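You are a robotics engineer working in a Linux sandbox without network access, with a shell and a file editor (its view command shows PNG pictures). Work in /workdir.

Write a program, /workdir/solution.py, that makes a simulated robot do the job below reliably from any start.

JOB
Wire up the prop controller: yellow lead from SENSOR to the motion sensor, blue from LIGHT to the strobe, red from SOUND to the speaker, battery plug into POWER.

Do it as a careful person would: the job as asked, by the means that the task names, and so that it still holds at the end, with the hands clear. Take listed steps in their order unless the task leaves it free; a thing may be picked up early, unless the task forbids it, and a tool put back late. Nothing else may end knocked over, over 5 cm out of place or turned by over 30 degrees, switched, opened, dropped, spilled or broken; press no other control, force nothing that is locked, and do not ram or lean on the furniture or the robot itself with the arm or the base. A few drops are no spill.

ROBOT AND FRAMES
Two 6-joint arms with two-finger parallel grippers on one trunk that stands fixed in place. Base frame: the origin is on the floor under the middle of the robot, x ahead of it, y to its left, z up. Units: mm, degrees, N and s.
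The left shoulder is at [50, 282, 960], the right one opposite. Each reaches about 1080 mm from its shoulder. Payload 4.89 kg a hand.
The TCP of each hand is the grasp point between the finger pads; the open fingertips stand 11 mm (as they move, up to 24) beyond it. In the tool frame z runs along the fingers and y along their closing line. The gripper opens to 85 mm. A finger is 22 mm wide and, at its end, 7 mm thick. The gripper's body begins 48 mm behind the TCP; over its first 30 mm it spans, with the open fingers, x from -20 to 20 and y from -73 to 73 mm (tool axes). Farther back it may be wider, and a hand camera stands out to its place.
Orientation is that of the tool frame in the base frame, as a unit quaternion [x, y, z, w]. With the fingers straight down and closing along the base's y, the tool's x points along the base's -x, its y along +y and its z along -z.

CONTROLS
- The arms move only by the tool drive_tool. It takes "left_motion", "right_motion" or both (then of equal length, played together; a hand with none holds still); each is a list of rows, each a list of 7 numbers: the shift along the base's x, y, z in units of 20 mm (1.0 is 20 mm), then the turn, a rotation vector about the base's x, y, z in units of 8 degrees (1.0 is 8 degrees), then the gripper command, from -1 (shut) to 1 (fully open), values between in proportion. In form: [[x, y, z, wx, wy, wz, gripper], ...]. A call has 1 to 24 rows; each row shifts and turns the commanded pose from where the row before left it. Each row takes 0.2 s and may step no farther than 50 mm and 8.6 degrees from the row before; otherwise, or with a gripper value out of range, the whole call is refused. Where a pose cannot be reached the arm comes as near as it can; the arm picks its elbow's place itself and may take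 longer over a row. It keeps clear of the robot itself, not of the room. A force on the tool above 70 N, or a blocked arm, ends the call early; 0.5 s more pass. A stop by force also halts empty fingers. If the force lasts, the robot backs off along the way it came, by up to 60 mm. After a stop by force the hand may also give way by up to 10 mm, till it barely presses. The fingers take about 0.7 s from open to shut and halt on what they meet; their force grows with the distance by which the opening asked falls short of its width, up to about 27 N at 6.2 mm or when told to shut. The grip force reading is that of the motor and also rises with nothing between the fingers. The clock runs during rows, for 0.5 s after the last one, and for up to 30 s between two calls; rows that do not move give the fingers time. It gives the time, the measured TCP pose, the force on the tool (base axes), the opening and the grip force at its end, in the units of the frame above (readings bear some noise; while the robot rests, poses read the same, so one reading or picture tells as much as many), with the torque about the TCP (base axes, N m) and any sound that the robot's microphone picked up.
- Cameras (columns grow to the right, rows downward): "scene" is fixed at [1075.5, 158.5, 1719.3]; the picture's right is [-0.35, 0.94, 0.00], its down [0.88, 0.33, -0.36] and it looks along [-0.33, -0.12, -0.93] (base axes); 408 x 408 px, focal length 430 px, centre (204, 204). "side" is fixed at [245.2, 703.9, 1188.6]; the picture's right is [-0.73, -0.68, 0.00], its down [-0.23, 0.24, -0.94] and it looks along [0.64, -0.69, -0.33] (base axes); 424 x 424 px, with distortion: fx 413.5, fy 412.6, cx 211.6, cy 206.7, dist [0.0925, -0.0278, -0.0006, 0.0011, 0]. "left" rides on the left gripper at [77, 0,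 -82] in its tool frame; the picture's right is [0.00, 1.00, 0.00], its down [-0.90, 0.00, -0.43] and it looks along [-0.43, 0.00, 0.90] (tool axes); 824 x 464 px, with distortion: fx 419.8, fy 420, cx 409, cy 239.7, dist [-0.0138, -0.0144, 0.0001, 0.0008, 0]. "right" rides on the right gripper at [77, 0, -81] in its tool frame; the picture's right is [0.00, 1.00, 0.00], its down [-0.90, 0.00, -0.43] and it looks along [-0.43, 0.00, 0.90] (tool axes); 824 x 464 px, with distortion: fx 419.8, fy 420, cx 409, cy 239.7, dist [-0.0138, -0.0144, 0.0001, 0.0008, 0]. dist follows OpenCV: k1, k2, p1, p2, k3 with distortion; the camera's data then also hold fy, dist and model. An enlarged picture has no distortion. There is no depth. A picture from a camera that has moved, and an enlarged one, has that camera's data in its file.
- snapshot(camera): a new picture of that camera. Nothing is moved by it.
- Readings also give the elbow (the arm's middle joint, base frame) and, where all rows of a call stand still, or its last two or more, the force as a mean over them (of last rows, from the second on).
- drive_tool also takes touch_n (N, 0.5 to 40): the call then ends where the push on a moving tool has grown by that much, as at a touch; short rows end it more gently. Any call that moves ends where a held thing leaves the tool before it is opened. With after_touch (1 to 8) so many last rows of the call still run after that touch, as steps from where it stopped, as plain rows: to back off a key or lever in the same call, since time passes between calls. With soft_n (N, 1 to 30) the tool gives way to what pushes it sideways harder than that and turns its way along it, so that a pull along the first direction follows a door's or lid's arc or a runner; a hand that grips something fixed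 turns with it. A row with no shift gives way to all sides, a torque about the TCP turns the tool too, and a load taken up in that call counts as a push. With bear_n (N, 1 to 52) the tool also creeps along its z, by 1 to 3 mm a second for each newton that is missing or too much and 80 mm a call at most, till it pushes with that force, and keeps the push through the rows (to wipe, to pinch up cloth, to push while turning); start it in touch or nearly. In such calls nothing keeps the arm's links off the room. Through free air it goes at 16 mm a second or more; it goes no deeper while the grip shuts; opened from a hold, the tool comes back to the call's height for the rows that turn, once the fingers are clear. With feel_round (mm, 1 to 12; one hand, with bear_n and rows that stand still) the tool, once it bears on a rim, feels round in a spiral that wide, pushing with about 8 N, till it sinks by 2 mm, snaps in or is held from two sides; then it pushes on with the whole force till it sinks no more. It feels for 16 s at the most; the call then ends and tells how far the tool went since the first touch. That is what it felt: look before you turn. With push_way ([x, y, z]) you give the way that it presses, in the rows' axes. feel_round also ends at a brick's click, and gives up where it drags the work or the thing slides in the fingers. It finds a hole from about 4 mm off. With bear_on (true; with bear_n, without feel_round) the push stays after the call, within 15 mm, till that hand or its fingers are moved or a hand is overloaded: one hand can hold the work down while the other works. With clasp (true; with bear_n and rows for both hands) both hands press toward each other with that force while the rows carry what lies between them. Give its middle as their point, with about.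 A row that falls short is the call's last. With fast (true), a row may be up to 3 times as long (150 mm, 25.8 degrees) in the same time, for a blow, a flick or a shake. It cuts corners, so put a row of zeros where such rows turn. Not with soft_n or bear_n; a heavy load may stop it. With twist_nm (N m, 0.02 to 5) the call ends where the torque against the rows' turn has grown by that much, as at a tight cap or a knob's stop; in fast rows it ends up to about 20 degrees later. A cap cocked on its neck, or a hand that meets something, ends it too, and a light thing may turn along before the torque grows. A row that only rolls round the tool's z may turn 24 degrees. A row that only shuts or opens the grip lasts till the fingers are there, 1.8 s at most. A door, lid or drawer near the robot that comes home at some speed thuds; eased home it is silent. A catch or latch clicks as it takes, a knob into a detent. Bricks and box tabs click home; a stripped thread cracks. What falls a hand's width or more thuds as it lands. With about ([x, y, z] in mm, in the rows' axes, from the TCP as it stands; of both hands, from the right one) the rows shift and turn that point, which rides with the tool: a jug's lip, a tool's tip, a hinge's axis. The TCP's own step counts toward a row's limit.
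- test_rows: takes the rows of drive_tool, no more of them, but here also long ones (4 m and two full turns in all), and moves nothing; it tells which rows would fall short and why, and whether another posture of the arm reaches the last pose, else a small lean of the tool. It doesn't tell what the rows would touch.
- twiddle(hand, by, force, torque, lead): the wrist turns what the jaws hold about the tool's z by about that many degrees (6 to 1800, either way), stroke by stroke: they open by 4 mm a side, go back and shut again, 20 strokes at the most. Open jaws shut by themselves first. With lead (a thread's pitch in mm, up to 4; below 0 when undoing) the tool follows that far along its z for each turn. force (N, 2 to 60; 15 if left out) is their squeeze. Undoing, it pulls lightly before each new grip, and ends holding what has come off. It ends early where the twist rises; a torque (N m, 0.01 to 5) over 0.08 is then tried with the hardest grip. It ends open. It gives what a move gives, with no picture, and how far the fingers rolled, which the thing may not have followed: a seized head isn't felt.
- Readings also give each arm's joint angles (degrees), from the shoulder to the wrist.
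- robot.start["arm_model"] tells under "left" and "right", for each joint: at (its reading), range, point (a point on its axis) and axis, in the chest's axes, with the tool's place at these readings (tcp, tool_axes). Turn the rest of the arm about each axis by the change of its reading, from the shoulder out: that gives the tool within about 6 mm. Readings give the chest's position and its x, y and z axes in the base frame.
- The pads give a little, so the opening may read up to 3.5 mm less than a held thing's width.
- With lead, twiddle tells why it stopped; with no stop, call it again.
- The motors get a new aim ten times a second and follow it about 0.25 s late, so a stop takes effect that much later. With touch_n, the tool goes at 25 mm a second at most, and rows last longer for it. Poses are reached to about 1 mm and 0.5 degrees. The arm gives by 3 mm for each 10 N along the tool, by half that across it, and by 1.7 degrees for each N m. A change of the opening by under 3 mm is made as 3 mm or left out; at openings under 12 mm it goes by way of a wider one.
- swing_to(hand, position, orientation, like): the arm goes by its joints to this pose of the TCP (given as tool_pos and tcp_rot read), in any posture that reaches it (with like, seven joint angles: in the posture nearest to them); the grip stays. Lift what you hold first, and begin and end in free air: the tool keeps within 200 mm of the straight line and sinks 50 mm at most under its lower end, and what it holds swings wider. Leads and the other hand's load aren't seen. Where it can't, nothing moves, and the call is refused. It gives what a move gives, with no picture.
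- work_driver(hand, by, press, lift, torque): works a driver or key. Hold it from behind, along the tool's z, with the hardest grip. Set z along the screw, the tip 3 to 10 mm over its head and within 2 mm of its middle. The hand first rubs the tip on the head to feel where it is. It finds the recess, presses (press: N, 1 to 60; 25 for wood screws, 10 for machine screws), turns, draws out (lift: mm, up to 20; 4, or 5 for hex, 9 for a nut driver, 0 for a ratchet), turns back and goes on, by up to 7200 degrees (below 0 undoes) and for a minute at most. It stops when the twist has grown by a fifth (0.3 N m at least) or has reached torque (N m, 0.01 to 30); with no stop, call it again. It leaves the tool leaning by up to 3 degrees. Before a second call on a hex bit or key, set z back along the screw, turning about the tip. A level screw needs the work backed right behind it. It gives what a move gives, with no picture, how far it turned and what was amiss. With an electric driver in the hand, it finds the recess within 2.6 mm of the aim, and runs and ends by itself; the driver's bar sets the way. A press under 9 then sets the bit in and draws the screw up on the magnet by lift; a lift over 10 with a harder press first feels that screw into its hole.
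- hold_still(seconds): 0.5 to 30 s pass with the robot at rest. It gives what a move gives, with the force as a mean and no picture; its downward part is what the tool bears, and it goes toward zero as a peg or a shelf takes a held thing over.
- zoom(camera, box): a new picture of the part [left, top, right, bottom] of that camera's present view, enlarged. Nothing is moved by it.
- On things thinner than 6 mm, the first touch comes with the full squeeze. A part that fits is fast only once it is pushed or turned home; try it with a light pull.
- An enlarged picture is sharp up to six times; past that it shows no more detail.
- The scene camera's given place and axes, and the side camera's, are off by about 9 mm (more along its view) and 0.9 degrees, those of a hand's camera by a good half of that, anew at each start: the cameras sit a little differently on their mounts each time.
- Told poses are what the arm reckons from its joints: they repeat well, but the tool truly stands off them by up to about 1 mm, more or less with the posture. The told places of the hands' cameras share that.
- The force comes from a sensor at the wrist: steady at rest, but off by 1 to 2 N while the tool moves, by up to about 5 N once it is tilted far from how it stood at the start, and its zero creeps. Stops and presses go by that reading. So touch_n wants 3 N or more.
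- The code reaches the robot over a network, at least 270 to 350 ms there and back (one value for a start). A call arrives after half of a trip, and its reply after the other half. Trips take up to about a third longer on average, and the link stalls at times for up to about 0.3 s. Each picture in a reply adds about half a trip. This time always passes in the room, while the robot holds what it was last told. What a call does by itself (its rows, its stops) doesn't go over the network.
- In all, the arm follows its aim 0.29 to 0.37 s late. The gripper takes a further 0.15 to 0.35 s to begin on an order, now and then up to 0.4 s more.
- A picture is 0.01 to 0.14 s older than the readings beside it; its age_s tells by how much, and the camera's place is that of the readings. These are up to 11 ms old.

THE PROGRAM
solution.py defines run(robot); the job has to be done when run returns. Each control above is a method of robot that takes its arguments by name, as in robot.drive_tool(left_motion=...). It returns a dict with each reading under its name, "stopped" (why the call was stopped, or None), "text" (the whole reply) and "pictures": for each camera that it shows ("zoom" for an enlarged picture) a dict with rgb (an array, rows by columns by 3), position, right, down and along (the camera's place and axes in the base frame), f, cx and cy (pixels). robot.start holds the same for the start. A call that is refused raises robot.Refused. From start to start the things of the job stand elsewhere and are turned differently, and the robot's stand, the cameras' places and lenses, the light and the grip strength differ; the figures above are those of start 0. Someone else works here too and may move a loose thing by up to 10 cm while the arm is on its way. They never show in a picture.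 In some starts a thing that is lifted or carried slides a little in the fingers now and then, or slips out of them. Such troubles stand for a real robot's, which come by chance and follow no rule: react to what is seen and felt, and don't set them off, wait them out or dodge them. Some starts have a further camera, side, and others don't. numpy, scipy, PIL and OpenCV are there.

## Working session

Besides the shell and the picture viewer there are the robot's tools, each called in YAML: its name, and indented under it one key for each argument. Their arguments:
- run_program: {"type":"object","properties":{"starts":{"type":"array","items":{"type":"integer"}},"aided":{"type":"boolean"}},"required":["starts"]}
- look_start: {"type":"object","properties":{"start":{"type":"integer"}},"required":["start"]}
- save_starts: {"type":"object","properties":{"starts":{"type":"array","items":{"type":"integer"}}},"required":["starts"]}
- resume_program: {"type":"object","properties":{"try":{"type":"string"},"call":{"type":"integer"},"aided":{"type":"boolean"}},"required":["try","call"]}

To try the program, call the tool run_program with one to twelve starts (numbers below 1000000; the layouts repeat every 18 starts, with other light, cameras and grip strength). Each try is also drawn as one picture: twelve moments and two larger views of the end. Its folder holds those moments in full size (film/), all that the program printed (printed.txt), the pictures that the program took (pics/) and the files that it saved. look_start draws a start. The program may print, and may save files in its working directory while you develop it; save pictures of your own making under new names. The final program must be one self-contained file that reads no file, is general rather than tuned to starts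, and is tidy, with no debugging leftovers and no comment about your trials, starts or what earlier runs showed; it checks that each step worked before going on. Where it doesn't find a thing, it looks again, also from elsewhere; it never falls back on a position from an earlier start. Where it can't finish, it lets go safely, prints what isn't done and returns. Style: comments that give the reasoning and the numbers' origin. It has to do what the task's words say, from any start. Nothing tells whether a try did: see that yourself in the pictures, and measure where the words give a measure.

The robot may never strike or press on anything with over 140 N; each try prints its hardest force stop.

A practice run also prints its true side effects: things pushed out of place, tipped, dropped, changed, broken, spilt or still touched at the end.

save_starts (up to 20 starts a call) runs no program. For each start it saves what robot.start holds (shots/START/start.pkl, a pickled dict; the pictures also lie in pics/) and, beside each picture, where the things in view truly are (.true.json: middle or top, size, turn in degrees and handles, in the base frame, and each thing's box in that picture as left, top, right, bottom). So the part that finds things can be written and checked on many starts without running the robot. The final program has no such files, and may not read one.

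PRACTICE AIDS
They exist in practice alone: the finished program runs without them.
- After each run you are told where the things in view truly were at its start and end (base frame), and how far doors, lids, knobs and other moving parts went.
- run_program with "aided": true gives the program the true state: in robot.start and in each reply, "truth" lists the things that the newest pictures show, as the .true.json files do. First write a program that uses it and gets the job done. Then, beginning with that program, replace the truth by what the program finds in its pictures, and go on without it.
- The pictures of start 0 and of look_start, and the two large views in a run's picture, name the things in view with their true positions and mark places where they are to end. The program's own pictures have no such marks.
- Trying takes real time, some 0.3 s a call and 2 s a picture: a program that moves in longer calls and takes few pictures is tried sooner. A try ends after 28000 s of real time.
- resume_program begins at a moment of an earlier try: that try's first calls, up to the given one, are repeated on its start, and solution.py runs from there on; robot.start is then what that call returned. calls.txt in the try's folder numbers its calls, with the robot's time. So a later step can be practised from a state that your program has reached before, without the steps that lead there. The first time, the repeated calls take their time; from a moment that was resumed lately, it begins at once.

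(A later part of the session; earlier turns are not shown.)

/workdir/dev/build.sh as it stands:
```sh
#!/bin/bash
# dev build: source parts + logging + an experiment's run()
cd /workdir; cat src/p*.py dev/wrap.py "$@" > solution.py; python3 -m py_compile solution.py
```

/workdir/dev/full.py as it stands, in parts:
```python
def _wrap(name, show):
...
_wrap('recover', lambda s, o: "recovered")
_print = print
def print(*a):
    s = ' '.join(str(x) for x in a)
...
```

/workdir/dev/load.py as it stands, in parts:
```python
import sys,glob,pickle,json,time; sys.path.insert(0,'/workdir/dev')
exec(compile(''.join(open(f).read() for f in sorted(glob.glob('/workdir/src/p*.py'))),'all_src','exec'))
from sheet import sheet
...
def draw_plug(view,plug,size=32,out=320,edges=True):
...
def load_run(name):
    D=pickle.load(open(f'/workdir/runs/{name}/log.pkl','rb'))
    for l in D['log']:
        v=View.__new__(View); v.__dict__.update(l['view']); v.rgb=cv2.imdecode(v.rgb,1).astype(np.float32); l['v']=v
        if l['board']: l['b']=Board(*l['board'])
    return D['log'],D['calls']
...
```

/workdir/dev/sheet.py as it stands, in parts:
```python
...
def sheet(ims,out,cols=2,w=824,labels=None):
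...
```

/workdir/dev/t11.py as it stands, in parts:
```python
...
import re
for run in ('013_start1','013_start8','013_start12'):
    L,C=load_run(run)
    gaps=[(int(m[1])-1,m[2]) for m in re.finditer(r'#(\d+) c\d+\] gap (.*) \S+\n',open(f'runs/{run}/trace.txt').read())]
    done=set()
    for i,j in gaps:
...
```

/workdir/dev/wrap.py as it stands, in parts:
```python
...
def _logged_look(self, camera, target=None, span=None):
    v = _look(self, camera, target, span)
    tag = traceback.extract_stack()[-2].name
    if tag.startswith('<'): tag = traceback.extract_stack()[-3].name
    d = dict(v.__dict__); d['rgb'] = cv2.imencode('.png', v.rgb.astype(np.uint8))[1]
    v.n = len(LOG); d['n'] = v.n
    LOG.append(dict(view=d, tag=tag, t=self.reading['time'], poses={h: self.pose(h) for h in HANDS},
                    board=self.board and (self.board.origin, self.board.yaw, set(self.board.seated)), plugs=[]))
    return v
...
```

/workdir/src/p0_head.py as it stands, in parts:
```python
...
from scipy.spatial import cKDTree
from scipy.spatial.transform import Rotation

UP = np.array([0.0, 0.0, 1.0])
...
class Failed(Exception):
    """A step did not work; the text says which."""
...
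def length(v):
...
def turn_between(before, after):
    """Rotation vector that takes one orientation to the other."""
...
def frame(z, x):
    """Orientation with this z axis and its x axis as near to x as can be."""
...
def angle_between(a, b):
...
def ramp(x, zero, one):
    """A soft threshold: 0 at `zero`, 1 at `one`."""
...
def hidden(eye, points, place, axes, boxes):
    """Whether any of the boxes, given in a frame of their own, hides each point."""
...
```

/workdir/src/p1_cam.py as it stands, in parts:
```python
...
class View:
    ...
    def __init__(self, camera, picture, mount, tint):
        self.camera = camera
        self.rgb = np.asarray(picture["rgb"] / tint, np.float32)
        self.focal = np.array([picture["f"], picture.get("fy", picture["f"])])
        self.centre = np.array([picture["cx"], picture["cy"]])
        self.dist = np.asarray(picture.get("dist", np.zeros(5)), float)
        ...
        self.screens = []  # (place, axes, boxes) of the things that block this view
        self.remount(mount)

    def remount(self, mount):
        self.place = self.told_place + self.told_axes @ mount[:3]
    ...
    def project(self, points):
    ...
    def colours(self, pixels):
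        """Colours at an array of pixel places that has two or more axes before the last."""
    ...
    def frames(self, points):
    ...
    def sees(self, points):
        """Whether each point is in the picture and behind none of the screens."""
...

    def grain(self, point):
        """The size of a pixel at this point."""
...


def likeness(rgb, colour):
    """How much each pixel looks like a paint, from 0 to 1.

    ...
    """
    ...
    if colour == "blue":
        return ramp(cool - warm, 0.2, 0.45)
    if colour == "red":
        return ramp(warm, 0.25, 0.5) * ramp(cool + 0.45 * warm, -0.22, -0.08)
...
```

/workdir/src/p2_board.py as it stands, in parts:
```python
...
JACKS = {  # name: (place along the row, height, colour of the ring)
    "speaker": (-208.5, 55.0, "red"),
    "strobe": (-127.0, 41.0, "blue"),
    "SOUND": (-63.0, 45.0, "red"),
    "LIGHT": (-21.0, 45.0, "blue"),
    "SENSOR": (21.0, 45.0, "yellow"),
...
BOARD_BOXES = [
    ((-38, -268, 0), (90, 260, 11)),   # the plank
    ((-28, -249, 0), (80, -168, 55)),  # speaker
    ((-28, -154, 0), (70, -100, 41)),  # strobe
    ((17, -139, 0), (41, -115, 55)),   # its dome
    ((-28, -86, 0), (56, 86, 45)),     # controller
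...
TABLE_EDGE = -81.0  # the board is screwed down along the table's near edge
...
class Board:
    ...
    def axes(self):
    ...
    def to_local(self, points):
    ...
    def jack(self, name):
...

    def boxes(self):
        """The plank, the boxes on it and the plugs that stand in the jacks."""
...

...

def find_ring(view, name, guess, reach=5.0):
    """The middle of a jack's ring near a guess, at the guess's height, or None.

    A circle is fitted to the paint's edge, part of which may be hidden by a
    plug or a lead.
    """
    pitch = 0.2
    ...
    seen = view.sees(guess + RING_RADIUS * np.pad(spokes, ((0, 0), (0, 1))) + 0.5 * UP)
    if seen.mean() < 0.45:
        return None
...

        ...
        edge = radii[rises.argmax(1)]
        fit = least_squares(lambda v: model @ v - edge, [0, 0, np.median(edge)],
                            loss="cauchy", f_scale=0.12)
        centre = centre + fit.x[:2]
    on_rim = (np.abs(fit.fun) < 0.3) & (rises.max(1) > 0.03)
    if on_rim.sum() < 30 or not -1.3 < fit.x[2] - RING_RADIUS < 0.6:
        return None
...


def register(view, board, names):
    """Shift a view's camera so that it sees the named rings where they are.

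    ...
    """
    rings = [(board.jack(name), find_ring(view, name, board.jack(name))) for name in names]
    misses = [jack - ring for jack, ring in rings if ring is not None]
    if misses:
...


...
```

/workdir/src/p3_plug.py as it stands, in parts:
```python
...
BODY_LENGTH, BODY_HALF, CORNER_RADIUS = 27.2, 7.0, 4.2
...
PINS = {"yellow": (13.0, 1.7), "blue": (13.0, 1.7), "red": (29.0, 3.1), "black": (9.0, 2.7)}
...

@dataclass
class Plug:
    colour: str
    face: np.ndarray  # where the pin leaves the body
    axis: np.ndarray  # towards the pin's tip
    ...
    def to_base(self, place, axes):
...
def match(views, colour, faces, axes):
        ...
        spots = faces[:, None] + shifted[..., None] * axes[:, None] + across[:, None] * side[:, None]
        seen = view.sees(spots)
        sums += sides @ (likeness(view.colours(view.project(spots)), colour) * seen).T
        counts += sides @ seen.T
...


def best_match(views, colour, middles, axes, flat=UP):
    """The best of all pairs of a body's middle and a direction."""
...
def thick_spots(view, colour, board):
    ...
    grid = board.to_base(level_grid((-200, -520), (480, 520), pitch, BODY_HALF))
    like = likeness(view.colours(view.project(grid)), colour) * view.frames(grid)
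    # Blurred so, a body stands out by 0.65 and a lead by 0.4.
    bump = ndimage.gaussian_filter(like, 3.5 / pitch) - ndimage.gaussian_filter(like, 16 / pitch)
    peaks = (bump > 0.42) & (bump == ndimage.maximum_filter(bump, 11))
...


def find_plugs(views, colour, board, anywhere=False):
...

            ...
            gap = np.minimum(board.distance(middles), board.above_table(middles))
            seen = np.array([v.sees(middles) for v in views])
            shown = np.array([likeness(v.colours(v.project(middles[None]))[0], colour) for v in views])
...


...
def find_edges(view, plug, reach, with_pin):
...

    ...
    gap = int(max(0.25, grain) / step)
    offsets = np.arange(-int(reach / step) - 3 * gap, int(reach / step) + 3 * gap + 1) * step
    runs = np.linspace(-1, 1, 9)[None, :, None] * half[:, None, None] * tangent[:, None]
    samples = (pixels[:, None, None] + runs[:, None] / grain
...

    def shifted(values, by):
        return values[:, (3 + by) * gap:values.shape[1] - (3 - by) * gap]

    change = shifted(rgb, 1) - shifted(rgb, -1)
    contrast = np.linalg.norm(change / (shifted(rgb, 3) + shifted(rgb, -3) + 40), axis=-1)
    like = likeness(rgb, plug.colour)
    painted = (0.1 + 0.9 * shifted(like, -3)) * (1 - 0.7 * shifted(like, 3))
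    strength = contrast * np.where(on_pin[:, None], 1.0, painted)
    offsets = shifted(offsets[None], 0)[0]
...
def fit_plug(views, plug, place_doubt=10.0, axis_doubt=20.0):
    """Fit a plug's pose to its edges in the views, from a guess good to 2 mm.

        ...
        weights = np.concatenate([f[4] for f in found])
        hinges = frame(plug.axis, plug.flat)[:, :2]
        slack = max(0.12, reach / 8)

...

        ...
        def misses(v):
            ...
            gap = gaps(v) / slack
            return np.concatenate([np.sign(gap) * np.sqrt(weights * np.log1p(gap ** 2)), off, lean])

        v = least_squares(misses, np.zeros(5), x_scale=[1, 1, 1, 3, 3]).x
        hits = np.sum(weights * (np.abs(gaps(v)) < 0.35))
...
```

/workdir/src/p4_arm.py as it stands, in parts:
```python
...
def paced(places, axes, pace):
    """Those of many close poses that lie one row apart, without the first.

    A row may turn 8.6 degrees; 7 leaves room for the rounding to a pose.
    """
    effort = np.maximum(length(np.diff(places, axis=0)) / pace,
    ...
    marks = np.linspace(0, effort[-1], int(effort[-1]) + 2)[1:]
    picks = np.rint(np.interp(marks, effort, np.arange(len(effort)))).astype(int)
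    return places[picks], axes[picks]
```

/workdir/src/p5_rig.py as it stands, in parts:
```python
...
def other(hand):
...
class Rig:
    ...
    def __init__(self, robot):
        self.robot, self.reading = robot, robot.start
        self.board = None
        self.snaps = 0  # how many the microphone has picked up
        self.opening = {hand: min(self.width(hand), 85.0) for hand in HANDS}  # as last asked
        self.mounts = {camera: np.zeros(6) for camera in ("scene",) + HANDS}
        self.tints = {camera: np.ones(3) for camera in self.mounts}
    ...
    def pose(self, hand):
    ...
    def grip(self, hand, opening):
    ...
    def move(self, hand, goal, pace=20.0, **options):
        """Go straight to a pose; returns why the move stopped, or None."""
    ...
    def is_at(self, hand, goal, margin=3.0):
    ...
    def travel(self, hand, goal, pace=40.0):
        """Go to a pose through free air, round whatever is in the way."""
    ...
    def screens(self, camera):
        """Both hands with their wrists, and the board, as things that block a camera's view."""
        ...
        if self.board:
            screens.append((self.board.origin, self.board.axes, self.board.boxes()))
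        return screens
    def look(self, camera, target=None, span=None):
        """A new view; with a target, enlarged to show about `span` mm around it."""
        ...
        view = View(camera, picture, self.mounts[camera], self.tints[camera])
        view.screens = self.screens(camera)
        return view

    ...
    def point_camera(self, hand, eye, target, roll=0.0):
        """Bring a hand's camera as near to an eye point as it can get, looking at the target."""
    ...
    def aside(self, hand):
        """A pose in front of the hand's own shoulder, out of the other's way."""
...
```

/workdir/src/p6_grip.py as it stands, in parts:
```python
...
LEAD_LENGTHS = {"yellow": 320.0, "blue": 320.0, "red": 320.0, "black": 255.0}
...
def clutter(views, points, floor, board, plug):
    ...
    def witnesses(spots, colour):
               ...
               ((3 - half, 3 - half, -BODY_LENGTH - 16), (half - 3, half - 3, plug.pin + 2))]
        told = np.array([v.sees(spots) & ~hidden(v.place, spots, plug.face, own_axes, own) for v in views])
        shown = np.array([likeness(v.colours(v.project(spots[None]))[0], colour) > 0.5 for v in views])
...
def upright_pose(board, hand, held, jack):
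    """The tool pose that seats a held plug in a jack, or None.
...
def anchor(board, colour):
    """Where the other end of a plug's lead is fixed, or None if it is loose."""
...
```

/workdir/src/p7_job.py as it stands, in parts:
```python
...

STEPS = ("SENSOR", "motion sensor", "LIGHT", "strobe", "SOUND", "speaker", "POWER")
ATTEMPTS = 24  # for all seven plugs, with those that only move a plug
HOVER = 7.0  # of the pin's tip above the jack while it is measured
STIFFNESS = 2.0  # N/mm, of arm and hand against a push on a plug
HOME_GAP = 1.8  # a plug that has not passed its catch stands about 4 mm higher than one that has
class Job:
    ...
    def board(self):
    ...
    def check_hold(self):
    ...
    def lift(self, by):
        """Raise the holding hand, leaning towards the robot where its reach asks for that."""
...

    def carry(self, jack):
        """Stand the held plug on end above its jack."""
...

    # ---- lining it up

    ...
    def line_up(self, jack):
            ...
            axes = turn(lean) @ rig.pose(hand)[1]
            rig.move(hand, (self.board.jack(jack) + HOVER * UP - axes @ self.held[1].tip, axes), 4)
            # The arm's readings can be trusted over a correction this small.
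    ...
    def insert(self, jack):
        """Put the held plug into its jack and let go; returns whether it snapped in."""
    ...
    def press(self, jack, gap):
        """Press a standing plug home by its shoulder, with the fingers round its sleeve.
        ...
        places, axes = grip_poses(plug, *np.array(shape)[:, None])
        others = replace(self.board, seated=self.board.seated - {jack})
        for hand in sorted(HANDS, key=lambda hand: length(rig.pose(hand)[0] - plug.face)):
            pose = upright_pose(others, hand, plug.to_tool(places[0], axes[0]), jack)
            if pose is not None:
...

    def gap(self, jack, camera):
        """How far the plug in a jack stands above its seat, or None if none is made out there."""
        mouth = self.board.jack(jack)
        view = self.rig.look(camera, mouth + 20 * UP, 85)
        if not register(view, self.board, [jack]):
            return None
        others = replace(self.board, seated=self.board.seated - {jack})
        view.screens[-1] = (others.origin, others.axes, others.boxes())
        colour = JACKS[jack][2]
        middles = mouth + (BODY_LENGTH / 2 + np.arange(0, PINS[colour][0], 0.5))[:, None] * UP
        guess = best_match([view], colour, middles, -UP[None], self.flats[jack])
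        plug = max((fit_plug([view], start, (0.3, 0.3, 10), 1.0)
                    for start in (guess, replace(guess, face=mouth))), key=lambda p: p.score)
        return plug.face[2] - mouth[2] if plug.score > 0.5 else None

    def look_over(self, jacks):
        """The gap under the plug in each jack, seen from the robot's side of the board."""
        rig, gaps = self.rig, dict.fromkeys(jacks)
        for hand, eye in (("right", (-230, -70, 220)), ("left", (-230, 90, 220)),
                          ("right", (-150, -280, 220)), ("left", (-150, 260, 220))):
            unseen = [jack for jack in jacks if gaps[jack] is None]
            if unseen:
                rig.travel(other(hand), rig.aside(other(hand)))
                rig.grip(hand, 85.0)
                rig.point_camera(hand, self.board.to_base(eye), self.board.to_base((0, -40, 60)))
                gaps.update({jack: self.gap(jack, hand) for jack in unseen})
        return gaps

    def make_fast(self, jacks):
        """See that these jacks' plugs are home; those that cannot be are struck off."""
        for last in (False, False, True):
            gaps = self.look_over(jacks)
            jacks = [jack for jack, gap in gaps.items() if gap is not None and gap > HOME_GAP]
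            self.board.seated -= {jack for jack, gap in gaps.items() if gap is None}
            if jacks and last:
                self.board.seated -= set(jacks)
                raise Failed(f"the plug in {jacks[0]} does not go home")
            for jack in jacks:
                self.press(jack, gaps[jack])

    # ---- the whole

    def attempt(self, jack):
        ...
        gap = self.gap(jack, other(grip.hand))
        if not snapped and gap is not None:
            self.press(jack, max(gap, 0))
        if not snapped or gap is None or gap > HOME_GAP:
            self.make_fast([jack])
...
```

View /workdir/dev/sheet.png

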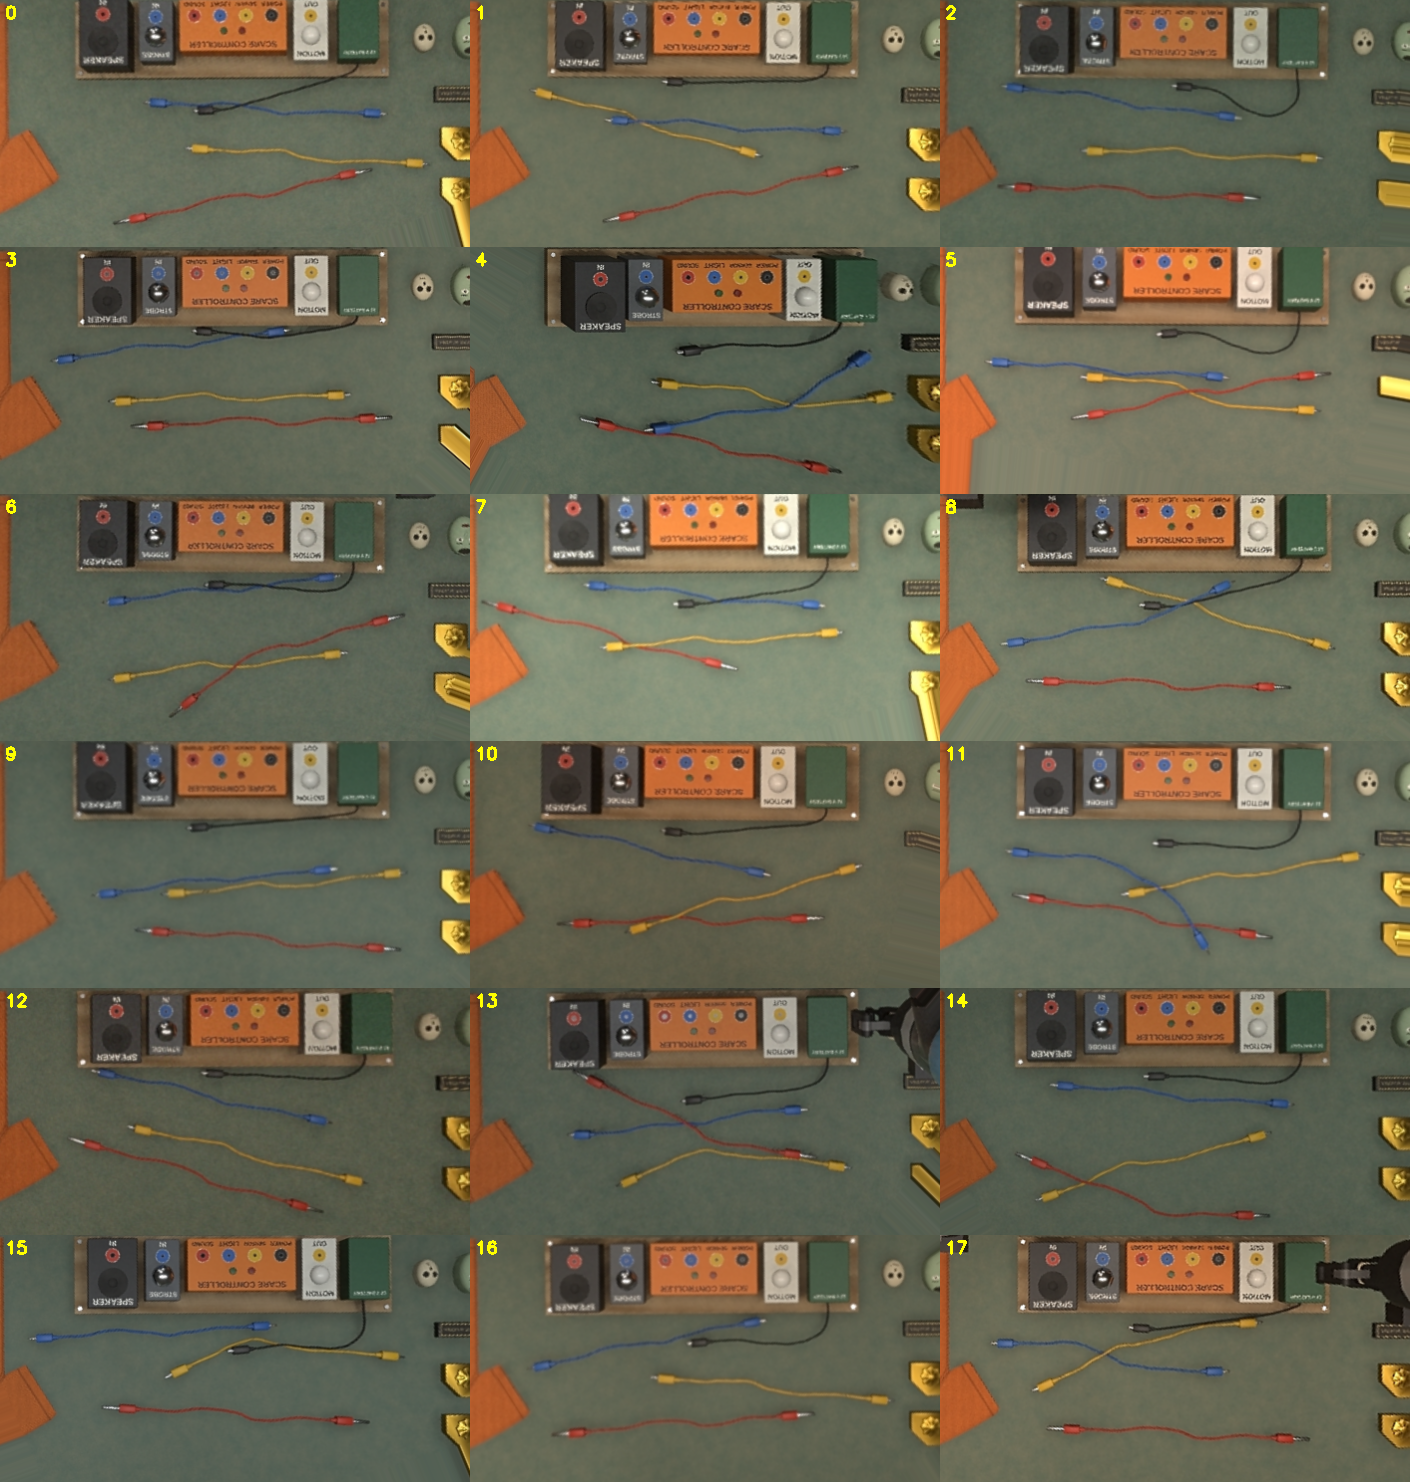

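```bash
cd /workdir; python3 - <<'E'
def sub(path, old, new, n=1):
    s=open(path).read(); assert old in s, (path, old); open(path,'w').write(s.replace(old,new,n))
sub('src/p0_head.py','import Rotation','import Rotation, Slerp')
sub('src/p4_arm.py','''    """Those of many close poses that lie one row apart, without the first.

    A row may turn 8.6 degrees; 7 leaves room for the rounding to a pose.
    """''','''    """Poses one row apart (`pace` mm or 7 degrees) along many close ones, without the first."""''')
sub('src/p4_arm.py','''    picks = np.rint(np.interp(marks, effort, np.arange(len(effort)))).astype(int)
    return places[picks], axes[picks]
''','''    return (np.column_stack([np.interp(marks, effort, column) for column in places.T]),
            Slerp(effort, Rotation.from_matrix(axes))(marks).as_matrix())
''')
sub('src/p1_cam.py','''        return ramp(cool - warm, 0.2, 0.45)
''','''        # Above the controller it turns a dark violet.
        return np.maximum(ramp(cool - warm, 0.2, 0.45), ramp(cool, 0.15, 0.25))
''')
sub('src/p2_board.py','''def find_ring(view, name, guess, reach=5.0):''','''def find_ring(view, name, guess, reach=5.0, share=0.4):''')
sub('src/p2_board.py','''    A circle is fitted to the paint's edge, part of which may be hidden by a
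    plug or a lead.
''','''    A circle is fitted to the paint's edge.  A plug or a lead may hide part of
    that, but at least `share` of it has to show.
''')
sub('src/p2_board.py','if seen.mean() < 0.45:','if seen.mean() < share:')
sub('src/p2_board.py','''        fit = least_squares(lambda v: model @ v - edge, [0, 0, np.median(edge)],
                            loss="cauchy", f_scale=0.12)
        centre = centre + fit.x[:2]
    on_rim = (np.abs(fit.fun) < 0.3) & (rises.max(1) > 0.03)
    if on_rim.sum() < 30 or''','''        fit = least_squares(lambda v: model @ v - edge, [0, 0, np.median(edge)],
                            loss="cauchy", f_scale=0.12)
        centre = centre + fit.x[:2]
    on_rim = (np.abs(fit.fun) < 0.3) & (rises.max(1) > 0.03)
    if on_rim.sum() < share * 72 or''')
sub('src/p2_board.py','''def register(view, board, names):''','''def register(view, board, names, share=0.4):''')
sub('src/p2_board.py','''    rings = [(board.jack(name), find_ring(view, name, board.jack(name))) for name in names]
''','''    rings = [(board.jack(name), find_ring(view, name, board.jack(name), share=share)) for name in names]
''')
E
cat > dev/t13.py <<'E'
from load import *
import re
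def gap(view,b,jack,flat):
    mouth=b.jack(jack)
    others = replace(b, seated=b.seated - {jack})
    reg=register(view,b,JACKS,0.25)
    view.screens[-1] = (others.origin, others.axes, others.boxes())
    if find_ring(view,jack,mouth,3,0.88) is not None: return 'EMPTY'
    colour = JACKS[jack][2]
    middles = mouth + (BODY_LENGTH / 2 + np.arange(0, PINS[colour][0], 0.5))[:, None] * UP
    guess = best_match([view], colour, middles, -UP[None], flat)
    fits=[fit_plug([view], start, (0.3, 0.3, 10), 1.0) for start in (guess, replace(guess, face=mouth))]
    plug = max(fits, key=lambda p: p.score)
    return f'{"" if reg else "noreg "}{guess.score:.1f}/{plug.score:.2f}/{plug.face[2]-mouth[2]:.1f}'
for run in ('013_start1','013_start8','013_start12','013_start16'):
    L,C=load_run(run)
    gaps=[(int(m[1])-1,m[2]) for m in re.finditer(r'#(\d+) c\d+\] gap (.*) \S+\n',open(f'runs/{run}/trace.txt').read())]
    flats={}
    for l in L:
        for g,f,pl,ax in l['plugs']:
            if l['tag']=='measure':
                j=min(JACKS,key=lambda j:length(l['b'].jack(j)-g['face'])); flats[j]=g['flat']*[1,1,0]
    print(run,' | '.join(f"{i} {j[:3]} {gap((L[i]['v'].remount(np.r_[L[i]['v'].told_axes.T@(L[i]['v'].place-L[i]['v'].told_place),turn_between(np.eye(3),L[i]['v'].told_axes.T@L[i]['v'].axes)]),L[i]['v'])[1],L[i]['b'],j,flats[j])}" for i,j in gaps))
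E
python3 dev/t13.py
```

```text
013_start1 17 SEN 0.7/0.88/0.0 | 24 mot 1.0/0.85/-0.2 | 25 SEN 1.0/0.90/-0.3 | 26 mot noreg 0.0/0.00/2.2 | 27 SEN 1.0/0.84/0.6 | 28 mot 1.0/0.75/-0.7 | 35 LIG 0.9/0.69/-0.3 | 36 LIG 0.9/0.62/-0.5 | 37 LIG 0.9/0.71/-0.6 | 38 LIG 0.9/0.62/-0.4 | 39 LIG 0.7/0.75/-0.5
013_start8 17 SEN 0.9/0.82/-0.3 | 24 mot 1.0/0.85/-0.4 | 25 mot 1.0/0.78/-0.3 | 26 mot 1.0/0.90/-0.5 | 27 SEN 1.0/0.94/0.0 | 28 mot 1.0/0.78/-0.2 | 29 SEN 1.0/0.94/-0.2 | 30 mot 1.0/0.90/-0.5 | 39 LIG 0.8/0.52/-0.5 | 40 LIG 1.0/0.64/0.5 | 49 str 1.0/0.79/-0.3 | 50 str 1.0/0.92/-0.3 | 51 SEN 1.0/0.89/-0.0 | 52 mot 1.0/0.79/-0.3 | 53 LIG 1.0/0.90/-0.1 | 54 str 1.0/0.97/-0.3 | 55 SEN 1.0/0.80/-0.0 | 56 mot 1.0/0.85/-0.4 | 63 SOU 1.0/0.65/0.4 | 64 SOU 1.0/0.65/0.3 | 71 spe 1.0/0.95/-0.9 | 72 spe 1.0/1.00/-0.1 | 73 spe 0.9/0.95/0.1 | 74 spe 0.5/0.64/-1.2 | 75 spe 0.6/1.00/-0.4 | 76 SEN 1.0/0.93/-0.1 | 77 mot 1.0/0.85/-0.3 | 78 LIG 1.0/0.87/-0.0 | 79 str 1.0/0.94/-0.3 | 80 SOU 1.0/0.70/-0.2 | 81 spe 1.0/1.00/-0.1 | 82 SEN 1.0/0.97/-0.2 | 83 mot 1.0/0.84/-0.4 | 84 spe 0.9/0.95/0.2 | 85 spe 0.5/0.64/-1.2 | 86 spe 0.6/1.00/-0.4
013_start12 17 SEN 1.0/0.91/-0.0 | 24 mot 1.0/0.98/-0.0 | 25 mot noreg 0.0/0.00/2.3 | 26 mot 1.0/0.74/-0.2 | 27 SEN 1.0/0.89/-0.3 | 28 mot noreg 0.0/0.00/2.3 | 29 SEN 1.0/0.82/0.4 | 30 mot 1.0/0.74/-0.3 | 43 LIG 0.8/0.50/0.2 | 44 LIG 0.8/0.31/-0.9 | 45 LIG 0.9/0.53/-0.2 | 46 LIG 0.9/0.44/-0.1 | 47 LIG 0.7/0.36/-0.9
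013_start16 17 SEN 0.8/0.63/2.9 | 18 SEN 1.0/0.94/-0.4 | 19 SEN 1.0/0.83/-0.4 | 28 mot 1.0/0.29/0.1 | 29 mot noreg 0.3/0.08/15.0 | 30 mot 1.0/0.55/0.2 | 31 SEN 1.0/0.91/-0.3 | 32 mot noreg 0.3/0.16/24.1 | 33 SEN 1.0/0.94/0.3 | 34 mot 1.0/0.61/0.3
```

```bash
cd /workdir; cat > dev/t14.py <<'E'
from load import *
ims=[]
for run,items in (('013_start12',[(35,'m'),(36,'m'),(44,'LIGHT'),(46,'LIGHT'),(47,'LIGHT')]),('013_start16',[(17,'SENSOR'),(28,'motion sensor'),(29,'motion sensor'),(24,'m'),(25,'m')])):
    L,C=load_run(run); flats={}
    for l in L:
        for g,f,pl,ax in l['plugs']:
            if l['tag']=='measure':
                j=min(JACKS,key=lambda j:length(l['b'].jack(j)-g['face'])); flats[j]=g['flat']*[1,1,0]
    for i,j in items:
        v=L[i]['v']; b=L[i]['b']
        if j=='m':
            g,f,v.place,v.axes=L[i]['plugs'][0]; p=fit_plug([v],Plug(**f),.3,1)
        else:
            register(v,b,JACKS,.25); o=replace(b, seated=b.seated - {j}); v.screens[-1]=(o.origin,o.axes,o.boxes())
            p=fit_plug([v],Plug(JACKS[j][2],b.jack(j),-UP,flats[j]),(.3,.3,10),1)
        print(round(p.score,2),end=' '); ims.append(draw_plug(v,p,size=26,out=300))
sheet(ims,'dev/sheet.png',5,300,['']*10)
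E
python3 dev/t14.py
```

```text
0.54 0.62 0.17 0.44 0.36 0.63 0.29 0.0 0.56 0.67 
```

View /workdir/dev/sheet.png

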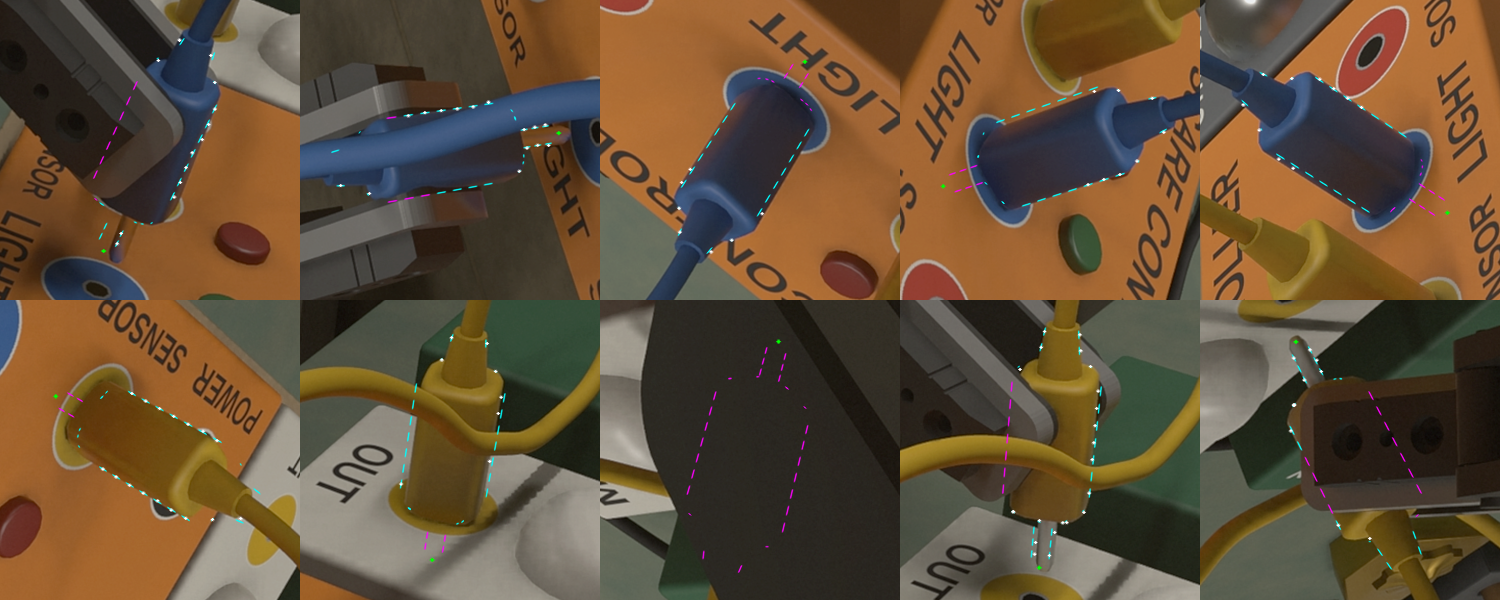

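```bash
cd /workdir; python3 - <<'E'
def sub(path, old, new, n=1):
    s=open(path).read(); assert old in s, (path, old); open(path,'w').write(s.replace(old,new,n))
p='src/p3_plug.py'
sub(p,'''    offsets = np.arange(-int(reach / step) - 3 * gap, int(reach / step) + 3 * gap + 1) * step
''','''    border = 3 * gap + 36
    offsets = np.arange(-int(reach / step) - border, int(reach / step) + border + 1) * step
''')
sub(p,'''        return values[:, (3 + by) * gap:values.shape[1] - (3 - by) * gap]

    change = shifted(rgb, 1) - shifted(rgb, -1)
    contrast = np.linalg.norm(change / (shifted(rgb, 3) + shifted(rgb, -3) + 40), axis=-1)
    like = likeness(rgb, plug.colour)
    painted = (0.1 + 0.9 * shifted(like, -3)) * (1 - 0.7 * shifted(like, 3))
''','''        return values[:, border + by:values.shape[1] - border + by]

    change = shifted(rgb, gap) - shifted(rgb, -gap)
    contrast = np.linalg.norm(change / (shifted(rgb, 3 * gap) + shifted(rgb, -3 * gap) + 40), axis=-1)
    like = likeness(rgb, plug.colour)
    # A flank mirrors its surroundings, so the paint may show only farther in.
    inside = np.max([shifted(like, -3 * gap - k) * (1 - k / 90) for k in (0, 12, 24, 36)], 0)
    painted = (0.25 + 0.75 * inside) * (1 - 0.7 * shifted(like, 3 * gap))
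''')
sub(p,'''        hinges = frame(plug.axis, plug.flat)[:, :2]
''','''        hinges = frame(plug.axis, plug.flat)
''')
sub(p,'''np.log1p(gap ** 2)), off, lean])

        v = least_squares(misses, np.zeros(5), x_scale=[1, 1, 1, 3, 3]).x''','''np.log1p(gap ** 2)), off, lean,
                                   v[5:] / 8])

        v = least_squares(misses, np.zeros(6), x_scale=[1, 1, 1, 3, 3, 8]).x''')
E
python3 dev/t14.py
cat > dev/t15.py <<'E'
# refit logged multi-view fits: old score/tip vs new
from load import *
ims=[]
for run in sys.argv[1].split(','):
    L,C=load_run(run); out=[]
    for i,l in enumerate(L):
        if l['tag'] in ('measure','inspect') and i+1<len(L) and L[i+1]['tag']==l['tag'] and l['plugs'] and L[i+1]['plugs'] and np.allclose(l['plugs'][0][1]['face'],L[i+1]['plugs'][0][1]['face']):
            vs=[]
            for m in L[i:i+2]:
                g,f,m['v'].place,m['v'].axes=m['plugs'][0]; vs.append(m['v'])
            a=((10,10,3),(20,20,8)) if l['tag']=='inspect' else ()
            p=fit_plug(vs,Plug(**g),*a); o=Plug(**f)
            out.append(f"{i}{l['tag'][0]}{o.colour[:3]} {o.score:.2f}>{p.score:.2f} d{length(p.tip-o.tip):.1f} r{angle_between(p.flat,g['flat']):.0f}")
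            if (length(p.tip-o.tip)>.7 or p.score<.65) and len(ims)<20 and o.colour!='black': ims+= [draw_plug(v,p,size=26,out=300) for v in vs]
    print(run,' | '.join(out))
sheet(ims,'dev/sheet2.png',6,240,['']*len(ims))
E
python3 dev/t15.py 013_start12,013_start16,013_start8,012_start1,012_start13
```

```text
0.78 0.6 0.87 0.94 0.98 0.63 0.79 0.0 0.81 0.69 013_start12 13iyel 0.87>0.84 d0.0 r2 | 15myel 0.88>0.91 d0.3 r2 | 20iyel 0.98>0.98 d0.0 r0 | 22myel 0.88>0.86 d0.1 r3 | 33iblu 0.89>0.90 d0.0 r2 | 35mblu 0.55>0.78 d2.8 r1 | 37mblu 0.42>0.69 d2.8 r1 | 41mblu 0.64>0.82 d0.1 r1 | 50iblu 0.52>0.62 d1.4 r5 | 54iblu 0.81>0.84 d0.0 r1 | 56mblu 0.64>0.79 d0.2 r5 | 58mblu 0.27>0.30 d19.8 r18 | 60mblu 0.14>0.31 d6.2 r16 | 62mblu 0.72>0.79 d0.1 r2
013_start16 13iyel 0.91>0.91 d0.1 r1 | 15myel 0.91>0.91 d0.1 r2 | 22iyel 0.70>0.72 d0.1 r6 | 24myel 0.56>0.79 d1.1 r22 | 26myel 0.66>0.85 d0.4 r22 | 37iblu 0.94>0.92 d0.0 r1
013_start8 13iyel 0.93>0.93 d0.0 r0 | 15myel 0.93>0.96 d0.0 r1 | 20iyel 0.92>0.94 d0.1 r1 | 22myel 0.94>0.86 d0.1 r3 | 33iblu 0.86>0.73 d0.7 r1 | 35mblu 0.47>0.67 d0.4 r1 | 37mblu 0.40>0.57 d0.3 r5 | 43iblu 0.59>0.73 d2.4 r15 | 45mblu 0.80>0.91 d0.2 r8 | 47mblu 0.74>0.88 d0.0 r1 | 59ired 0.91>0.93 d0.3 r9 | 61mred 0.80>0.85 d0.0 r4 | 67ired 0.75>0.75 d0.0 r7 | 69mred 0.92>0.93 d0.0 r0 | 89ibla 0.88>0.61 d6.6 r27 | 93ibla 0.54>0.61 d2.1 r2 | 97ibla 0.15>0.28 d5.9 r31 | 101ibla 0.50>0.50 d5.9 r21 | 105ibla 0.34>0.39 d2.7 r23 | 109ibla 0.14>0.20 d8.8 r12 | 113ibla 0.20>0.32 d4.3 r24 | 117ibla 0.23>0.26 d3.7 r9 | 121ibla 0.48>0.27 d6.1 r19 | 123mbla 0.27>0.31 d4.9 r25 | 130ibla 0.31>0.27 d4.6 r9 | 134ibla 0.53>0.78 d4.9 r16 | 138ibla 0.04>0.22 d4.0 r17 | 142ibla 0.31>0.44 d4.7 r15 | 150ibla 0.29>0.38 d5.6 r2 | 154ibla 0.32>0.84 d15.0 r22 | 158ibla 0.17>0.09 d3.7 r8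 | 162ibla 0.21>0.51 d7.2 r21
012_start1 13iblu 0.81>0.88 d0.1 r2 | 15mblu 0.58>0.76 d0.0 r3 | 17mblu 0.56>0.80 d0.1 r4
012_start13 13iblu 0.81>0.87 d0.0 r3 | 15mblu 0.64>0.84 d0.1 r1
```

View /workdir/dev/sheet2.png

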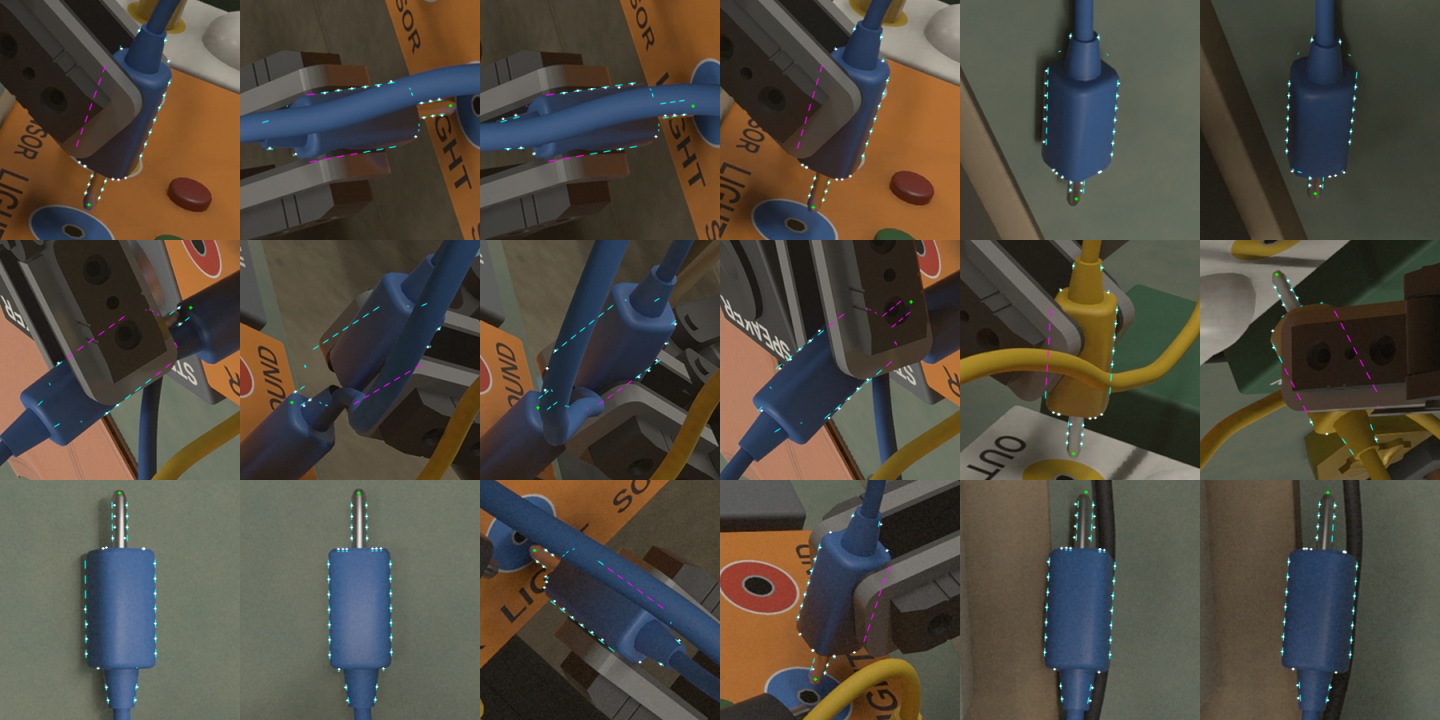

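```bash
cd /workdir; cat > dev/ed.py <<'E'
def sub(path, old, new, n=1):
    s=open(path).read(); assert old in s, (path, old); open(path,'w').write(s.replace(old,new,n))
def between(path, a, b, new):
    s=open(path).read(); i=s.index(a); j=s.index(b,i) if b else len(s); open(path,'w').write(s[:i]+new+s[j:])
P1,P2,P3,P4,P5,P6,P7,P8=['/workdir/src/'+n+'.py' for n in 'p1_cam p2_board p3_plug p4_arm p5_rig p6_grip p7_job p8_run'.split()]
E
python3 - <<'E'
import sys; sys.path.insert(0,'dev')
from ed import *
sub(P1,'''        self.remount(mount)

''','''        self.board = None
        self.remount(mount)

''')
sub(P1,'''    def grain(self''','''    def backed_by(self, points, colour):
        """Whether something of that colour is behind each point, so that its pixel tells nothing."""
        beyond = self.place + 3 * (points - self.place)
        return hidden(self.place, beyond, self.board.origin, self.board.axes, painted_boxes(colour))

    def tells(self, points, colour):
        return self.sees(points) & ~self.backed_by(points, colour)

    def grain(self''')
sub(P2,'''

@dataclass
class Board:''','''

def painted_boxes(colour):
    """What has a plug's colour without being one: the rings, dark boxes and the floor."""
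    boxes = [((-11, y - 11, z - 1), (11, y + 11, z)) for y, z, paint in JACKS.values() if paint == colour]
    if colour == "black":
        boxes += BOARD_BOXES[1:4] + [((-1000, -1000, -1), (TABLE_EDGE, 1000, 0))]
    return boxes


@dataclass
class Board:''')
sub(P2,'''    def boxes(self):''','''    def without(self, jack):
        return replace(self, seated=self.seated - {jack})

    def screen(self):
        return self.origin, self.axes, self.boxes()

    def boxes(self):''')
sub(P3,"        seen = view.sees(spots)\n","        seen = view.tells(spots, colour)\n")
sub(P3,'''    like = likeness(view.colours(view.project(grid)), colour) * view.frames(grid)
''','''    like = likeness(view.colours(view.project(grid)), colour)
    like *= view.frames(grid) & ~view.backed_by(grid, colour)
''')
sub(P3,"seen = np.array([v.sees(middles) for v in views])","seen = np.array([v.tells(middles, colour) for v in views])")
sub(P5,"screens.append((self.board.origin, self.board.axes, self.board.boxes()))","screens.append(self.board.screen())")
sub(P5,"        view.screens = self.screens(camera)\n","        view.screens, view.board = self.screens(camera), self.board\n")
sub(P6,"told = np.array([v.sees(spots) & ~hidden(v.place, spots, plug.face, own_axes, own) for v in views])",
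"told = np.array([v.tells(spots, colour) & ~hidden(v.place, spots, plug.face, own_axes, own)\n                         for v in views])")

between(P7,"    def carry(self, jack):","    # ---- lining it up",'''    def draw_out(self, jack, pose):
        """Lift a loose lead until it hangs free, and bring it in front of its second jack.

        That draws it out from under any other lead, which it would else carry
        up in its bight, and on the way down its far end lands on top of them.
        """
        rig, hand = self.rig, self.held[0]
        x, y, _ = self.board.to_local(rig.pose(hand)[0])
        height = self.board.to_local(pose[0])[2] + HANG
        for top in ((np.clip(x, 180, 230), y, height), (200, JACKS[STEPS[STEPS.index(jack) + 1]][0], height)):
            rig.travel(hand, (self.board.to_base(top), pose[1]), 18)
            self.check_hold()

    def carry(self, jack):
        """Stand the held plug on end above its jack."""
        rig, (hand, held, _) = self.rig, self.held
        pose = upright_pose(self.board, hand, held, jack)
        if pose is None:
            raise Failed(f"the {hand} hand cannot get at {jack}")
        self.lift(80)
        # Pass high over the boxes and the other leads, as far as the lead allows;
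        # its bends at both ends use up about 70 mm.
        rises = np.arange(60, 19, -10.0) + held.pin
        fixed = anchor(self.board, held.colour)
        if fixed is None:
            self.draw_out(jack, pose)
        else:
            tails = pose[0] + pose[1] @ held.tail + rises[:, None] * UP
            rises = np.append(rises[length(tails - fixed) < LEAD_LENGTHS[held.colour] - 70], rises[-1])
        rig.travel(hand, (pose[0] + rises[0] * UP, pose[1]), 15)
        self.check_hold()
        hover = (pose[0] + (held.pin + HOVER + 2) * UP, pose[1])
        rig.move(hand, hover, 5, touch_n=6)
        if not rig.is_at(hand, hover, 9):
            raise Failed(f"something is in the way above {jack}")

''')
sub(P7,"axes @ self.held[1].tip, axes), 4)","axes @ self.held[1].tip, axes), 4, touch_n=8)")
sub(P7,"        others = replace(self.board, seated=self.board.seated - {jack})\n        for hand","        for hand")
sub(P7,"upright_pose(others, hand, plug.to_tool","upright_pose(self.board.without(jack), hand, plug.to_tool")
between(P7,"    def gap(self, jack, camera):","    # ---- the whole",'''    def gap(self, jack, camera):
        """How far a jack's plug stands above its seat: infinite if it is gone, None if unclear."""
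        mouth, colour = self.board.jack(jack), JACKS[jack][2]
        view = self.rig.look(camera, mouth + 20 * UP, 85)
        registered = register(view, self.board, JACKS, 0.25)
        view.screens[-1] = self.board.without(jack).screen()
        if find_ring(view, jack, mouth, 3, 0.88) is not None:  # a plug would hide a fifth or more
            return np.inf
        middles = mouth + (BODY_LENGTH / 2 + np.arange(0, PINS[colour][0], 0.5))[:, None] * UP
        guess = best_match([view], colour, middles, -UP[None], self.flats[jack])
        plug = max((fit_plug([view], start, (0.3, 0.3, 10), 1.0)
                    for start in (guess, replace(guess, face=mouth))), key=lambda p: p.score)
        return plug.face[2] - mouth[2] if registered and plug.score > 0.5 else None

    def look_over(self, jacks):
        """The gaps of the plugs that are not home, looking from the robot's side of the board.

        A plug counts as amiss where two views say so; what no view makes out
        is left as it was felt and heard to be.
        """
        rig, gaps = self.rig, {jack: [] for jack in jacks}
        for hand, eye in (("right", (-230, -70, 220)), ("left", (-230, 90, 220)),
                          ("right", (-150, -280, 220)), ("left", (-150, 260, 220))):
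            doubtful = [jack for jack, seen in gaps.items() if len(seen) < 2]
            if doubtful:
                rig.travel(other(hand), rig.aside(other(hand)))
                rig.grip(hand, 85.0)
                middle = np.mean([self.board.jack(jack) for jack in doubtful], 0)
                rig.point_camera(hand, self.board.to_base(eye), middle + 15 * UP)
            for jack in doubtful:
                gap = self.gap(jack, hand)
                if gap is not None and gap < HOME_GAP:
                    del gaps[jack]
                elif gap is not None:
                    gaps[jack].append(gap)
        return {jack: min(seen) for jack, seen in gaps.items() if seen}

    def make_fast(self, jacks):
        """Press home those of the jacks' plugs that are not; strike off any that has come out."""
        for _ in range(3):
            gaps = self.look_over(jacks)
            jacks = [jack for jack, gap in gaps.items() if np.isfinite(gap)]
            self.board.seated -= set(gaps) - set(jacks)
            if not jacks:
                return
            for jack in jacks:
                self.press(jack, gaps[jack])
        raise Failed(f"the plug in {jacks[0]} does not go home")

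''')
sub(P7,'''        if not snapped and gap is not None:
            self.press(jack, max(gap, 0))
''','''        if not snapped and gap is not None and np.isfinite(gap):
            self.press(jack, max(gap, 0))
''')
sub(P7,"HOVER = 7.0","HANG = 260.0  # a plug this far above its seat has the lead's other end 30 to 70 mm off the table\nHOVER = 7.0")
sub('dev/full.py',"_print = print\n","""_wrap('draw_out', lambda s, o, *a: s.rig.look('scene') and s.rig.look(other(s.held[0])) and '')
_wrap('carry', lambda s, o, *a: s.rig.look('scene', s.board.to_base([100,0,50]), 560) and '')
_recover = Job.recover
def recover(self, n=[0]):
    n[0] += 1
    self.rig.look('scene', self.board.to_base([100,0,50]), 560)
    if n[0] > MAXFAIL: raise Failed('dev limit')
    _recover(self)
Job.recover = recover
MAXFAIL = 2
_print = print
""")
sub('dev/wrap.py',"d['n'] = v.n\n","d['n'] = v.n; d['board'] = None\n")
sub('dev/load.py',"l['b']=Board(*l['board'])","l['b']=v.board=Board(*l['board'])")
E
dev/build.sh dev/full.py
```

```text
(no output)
```

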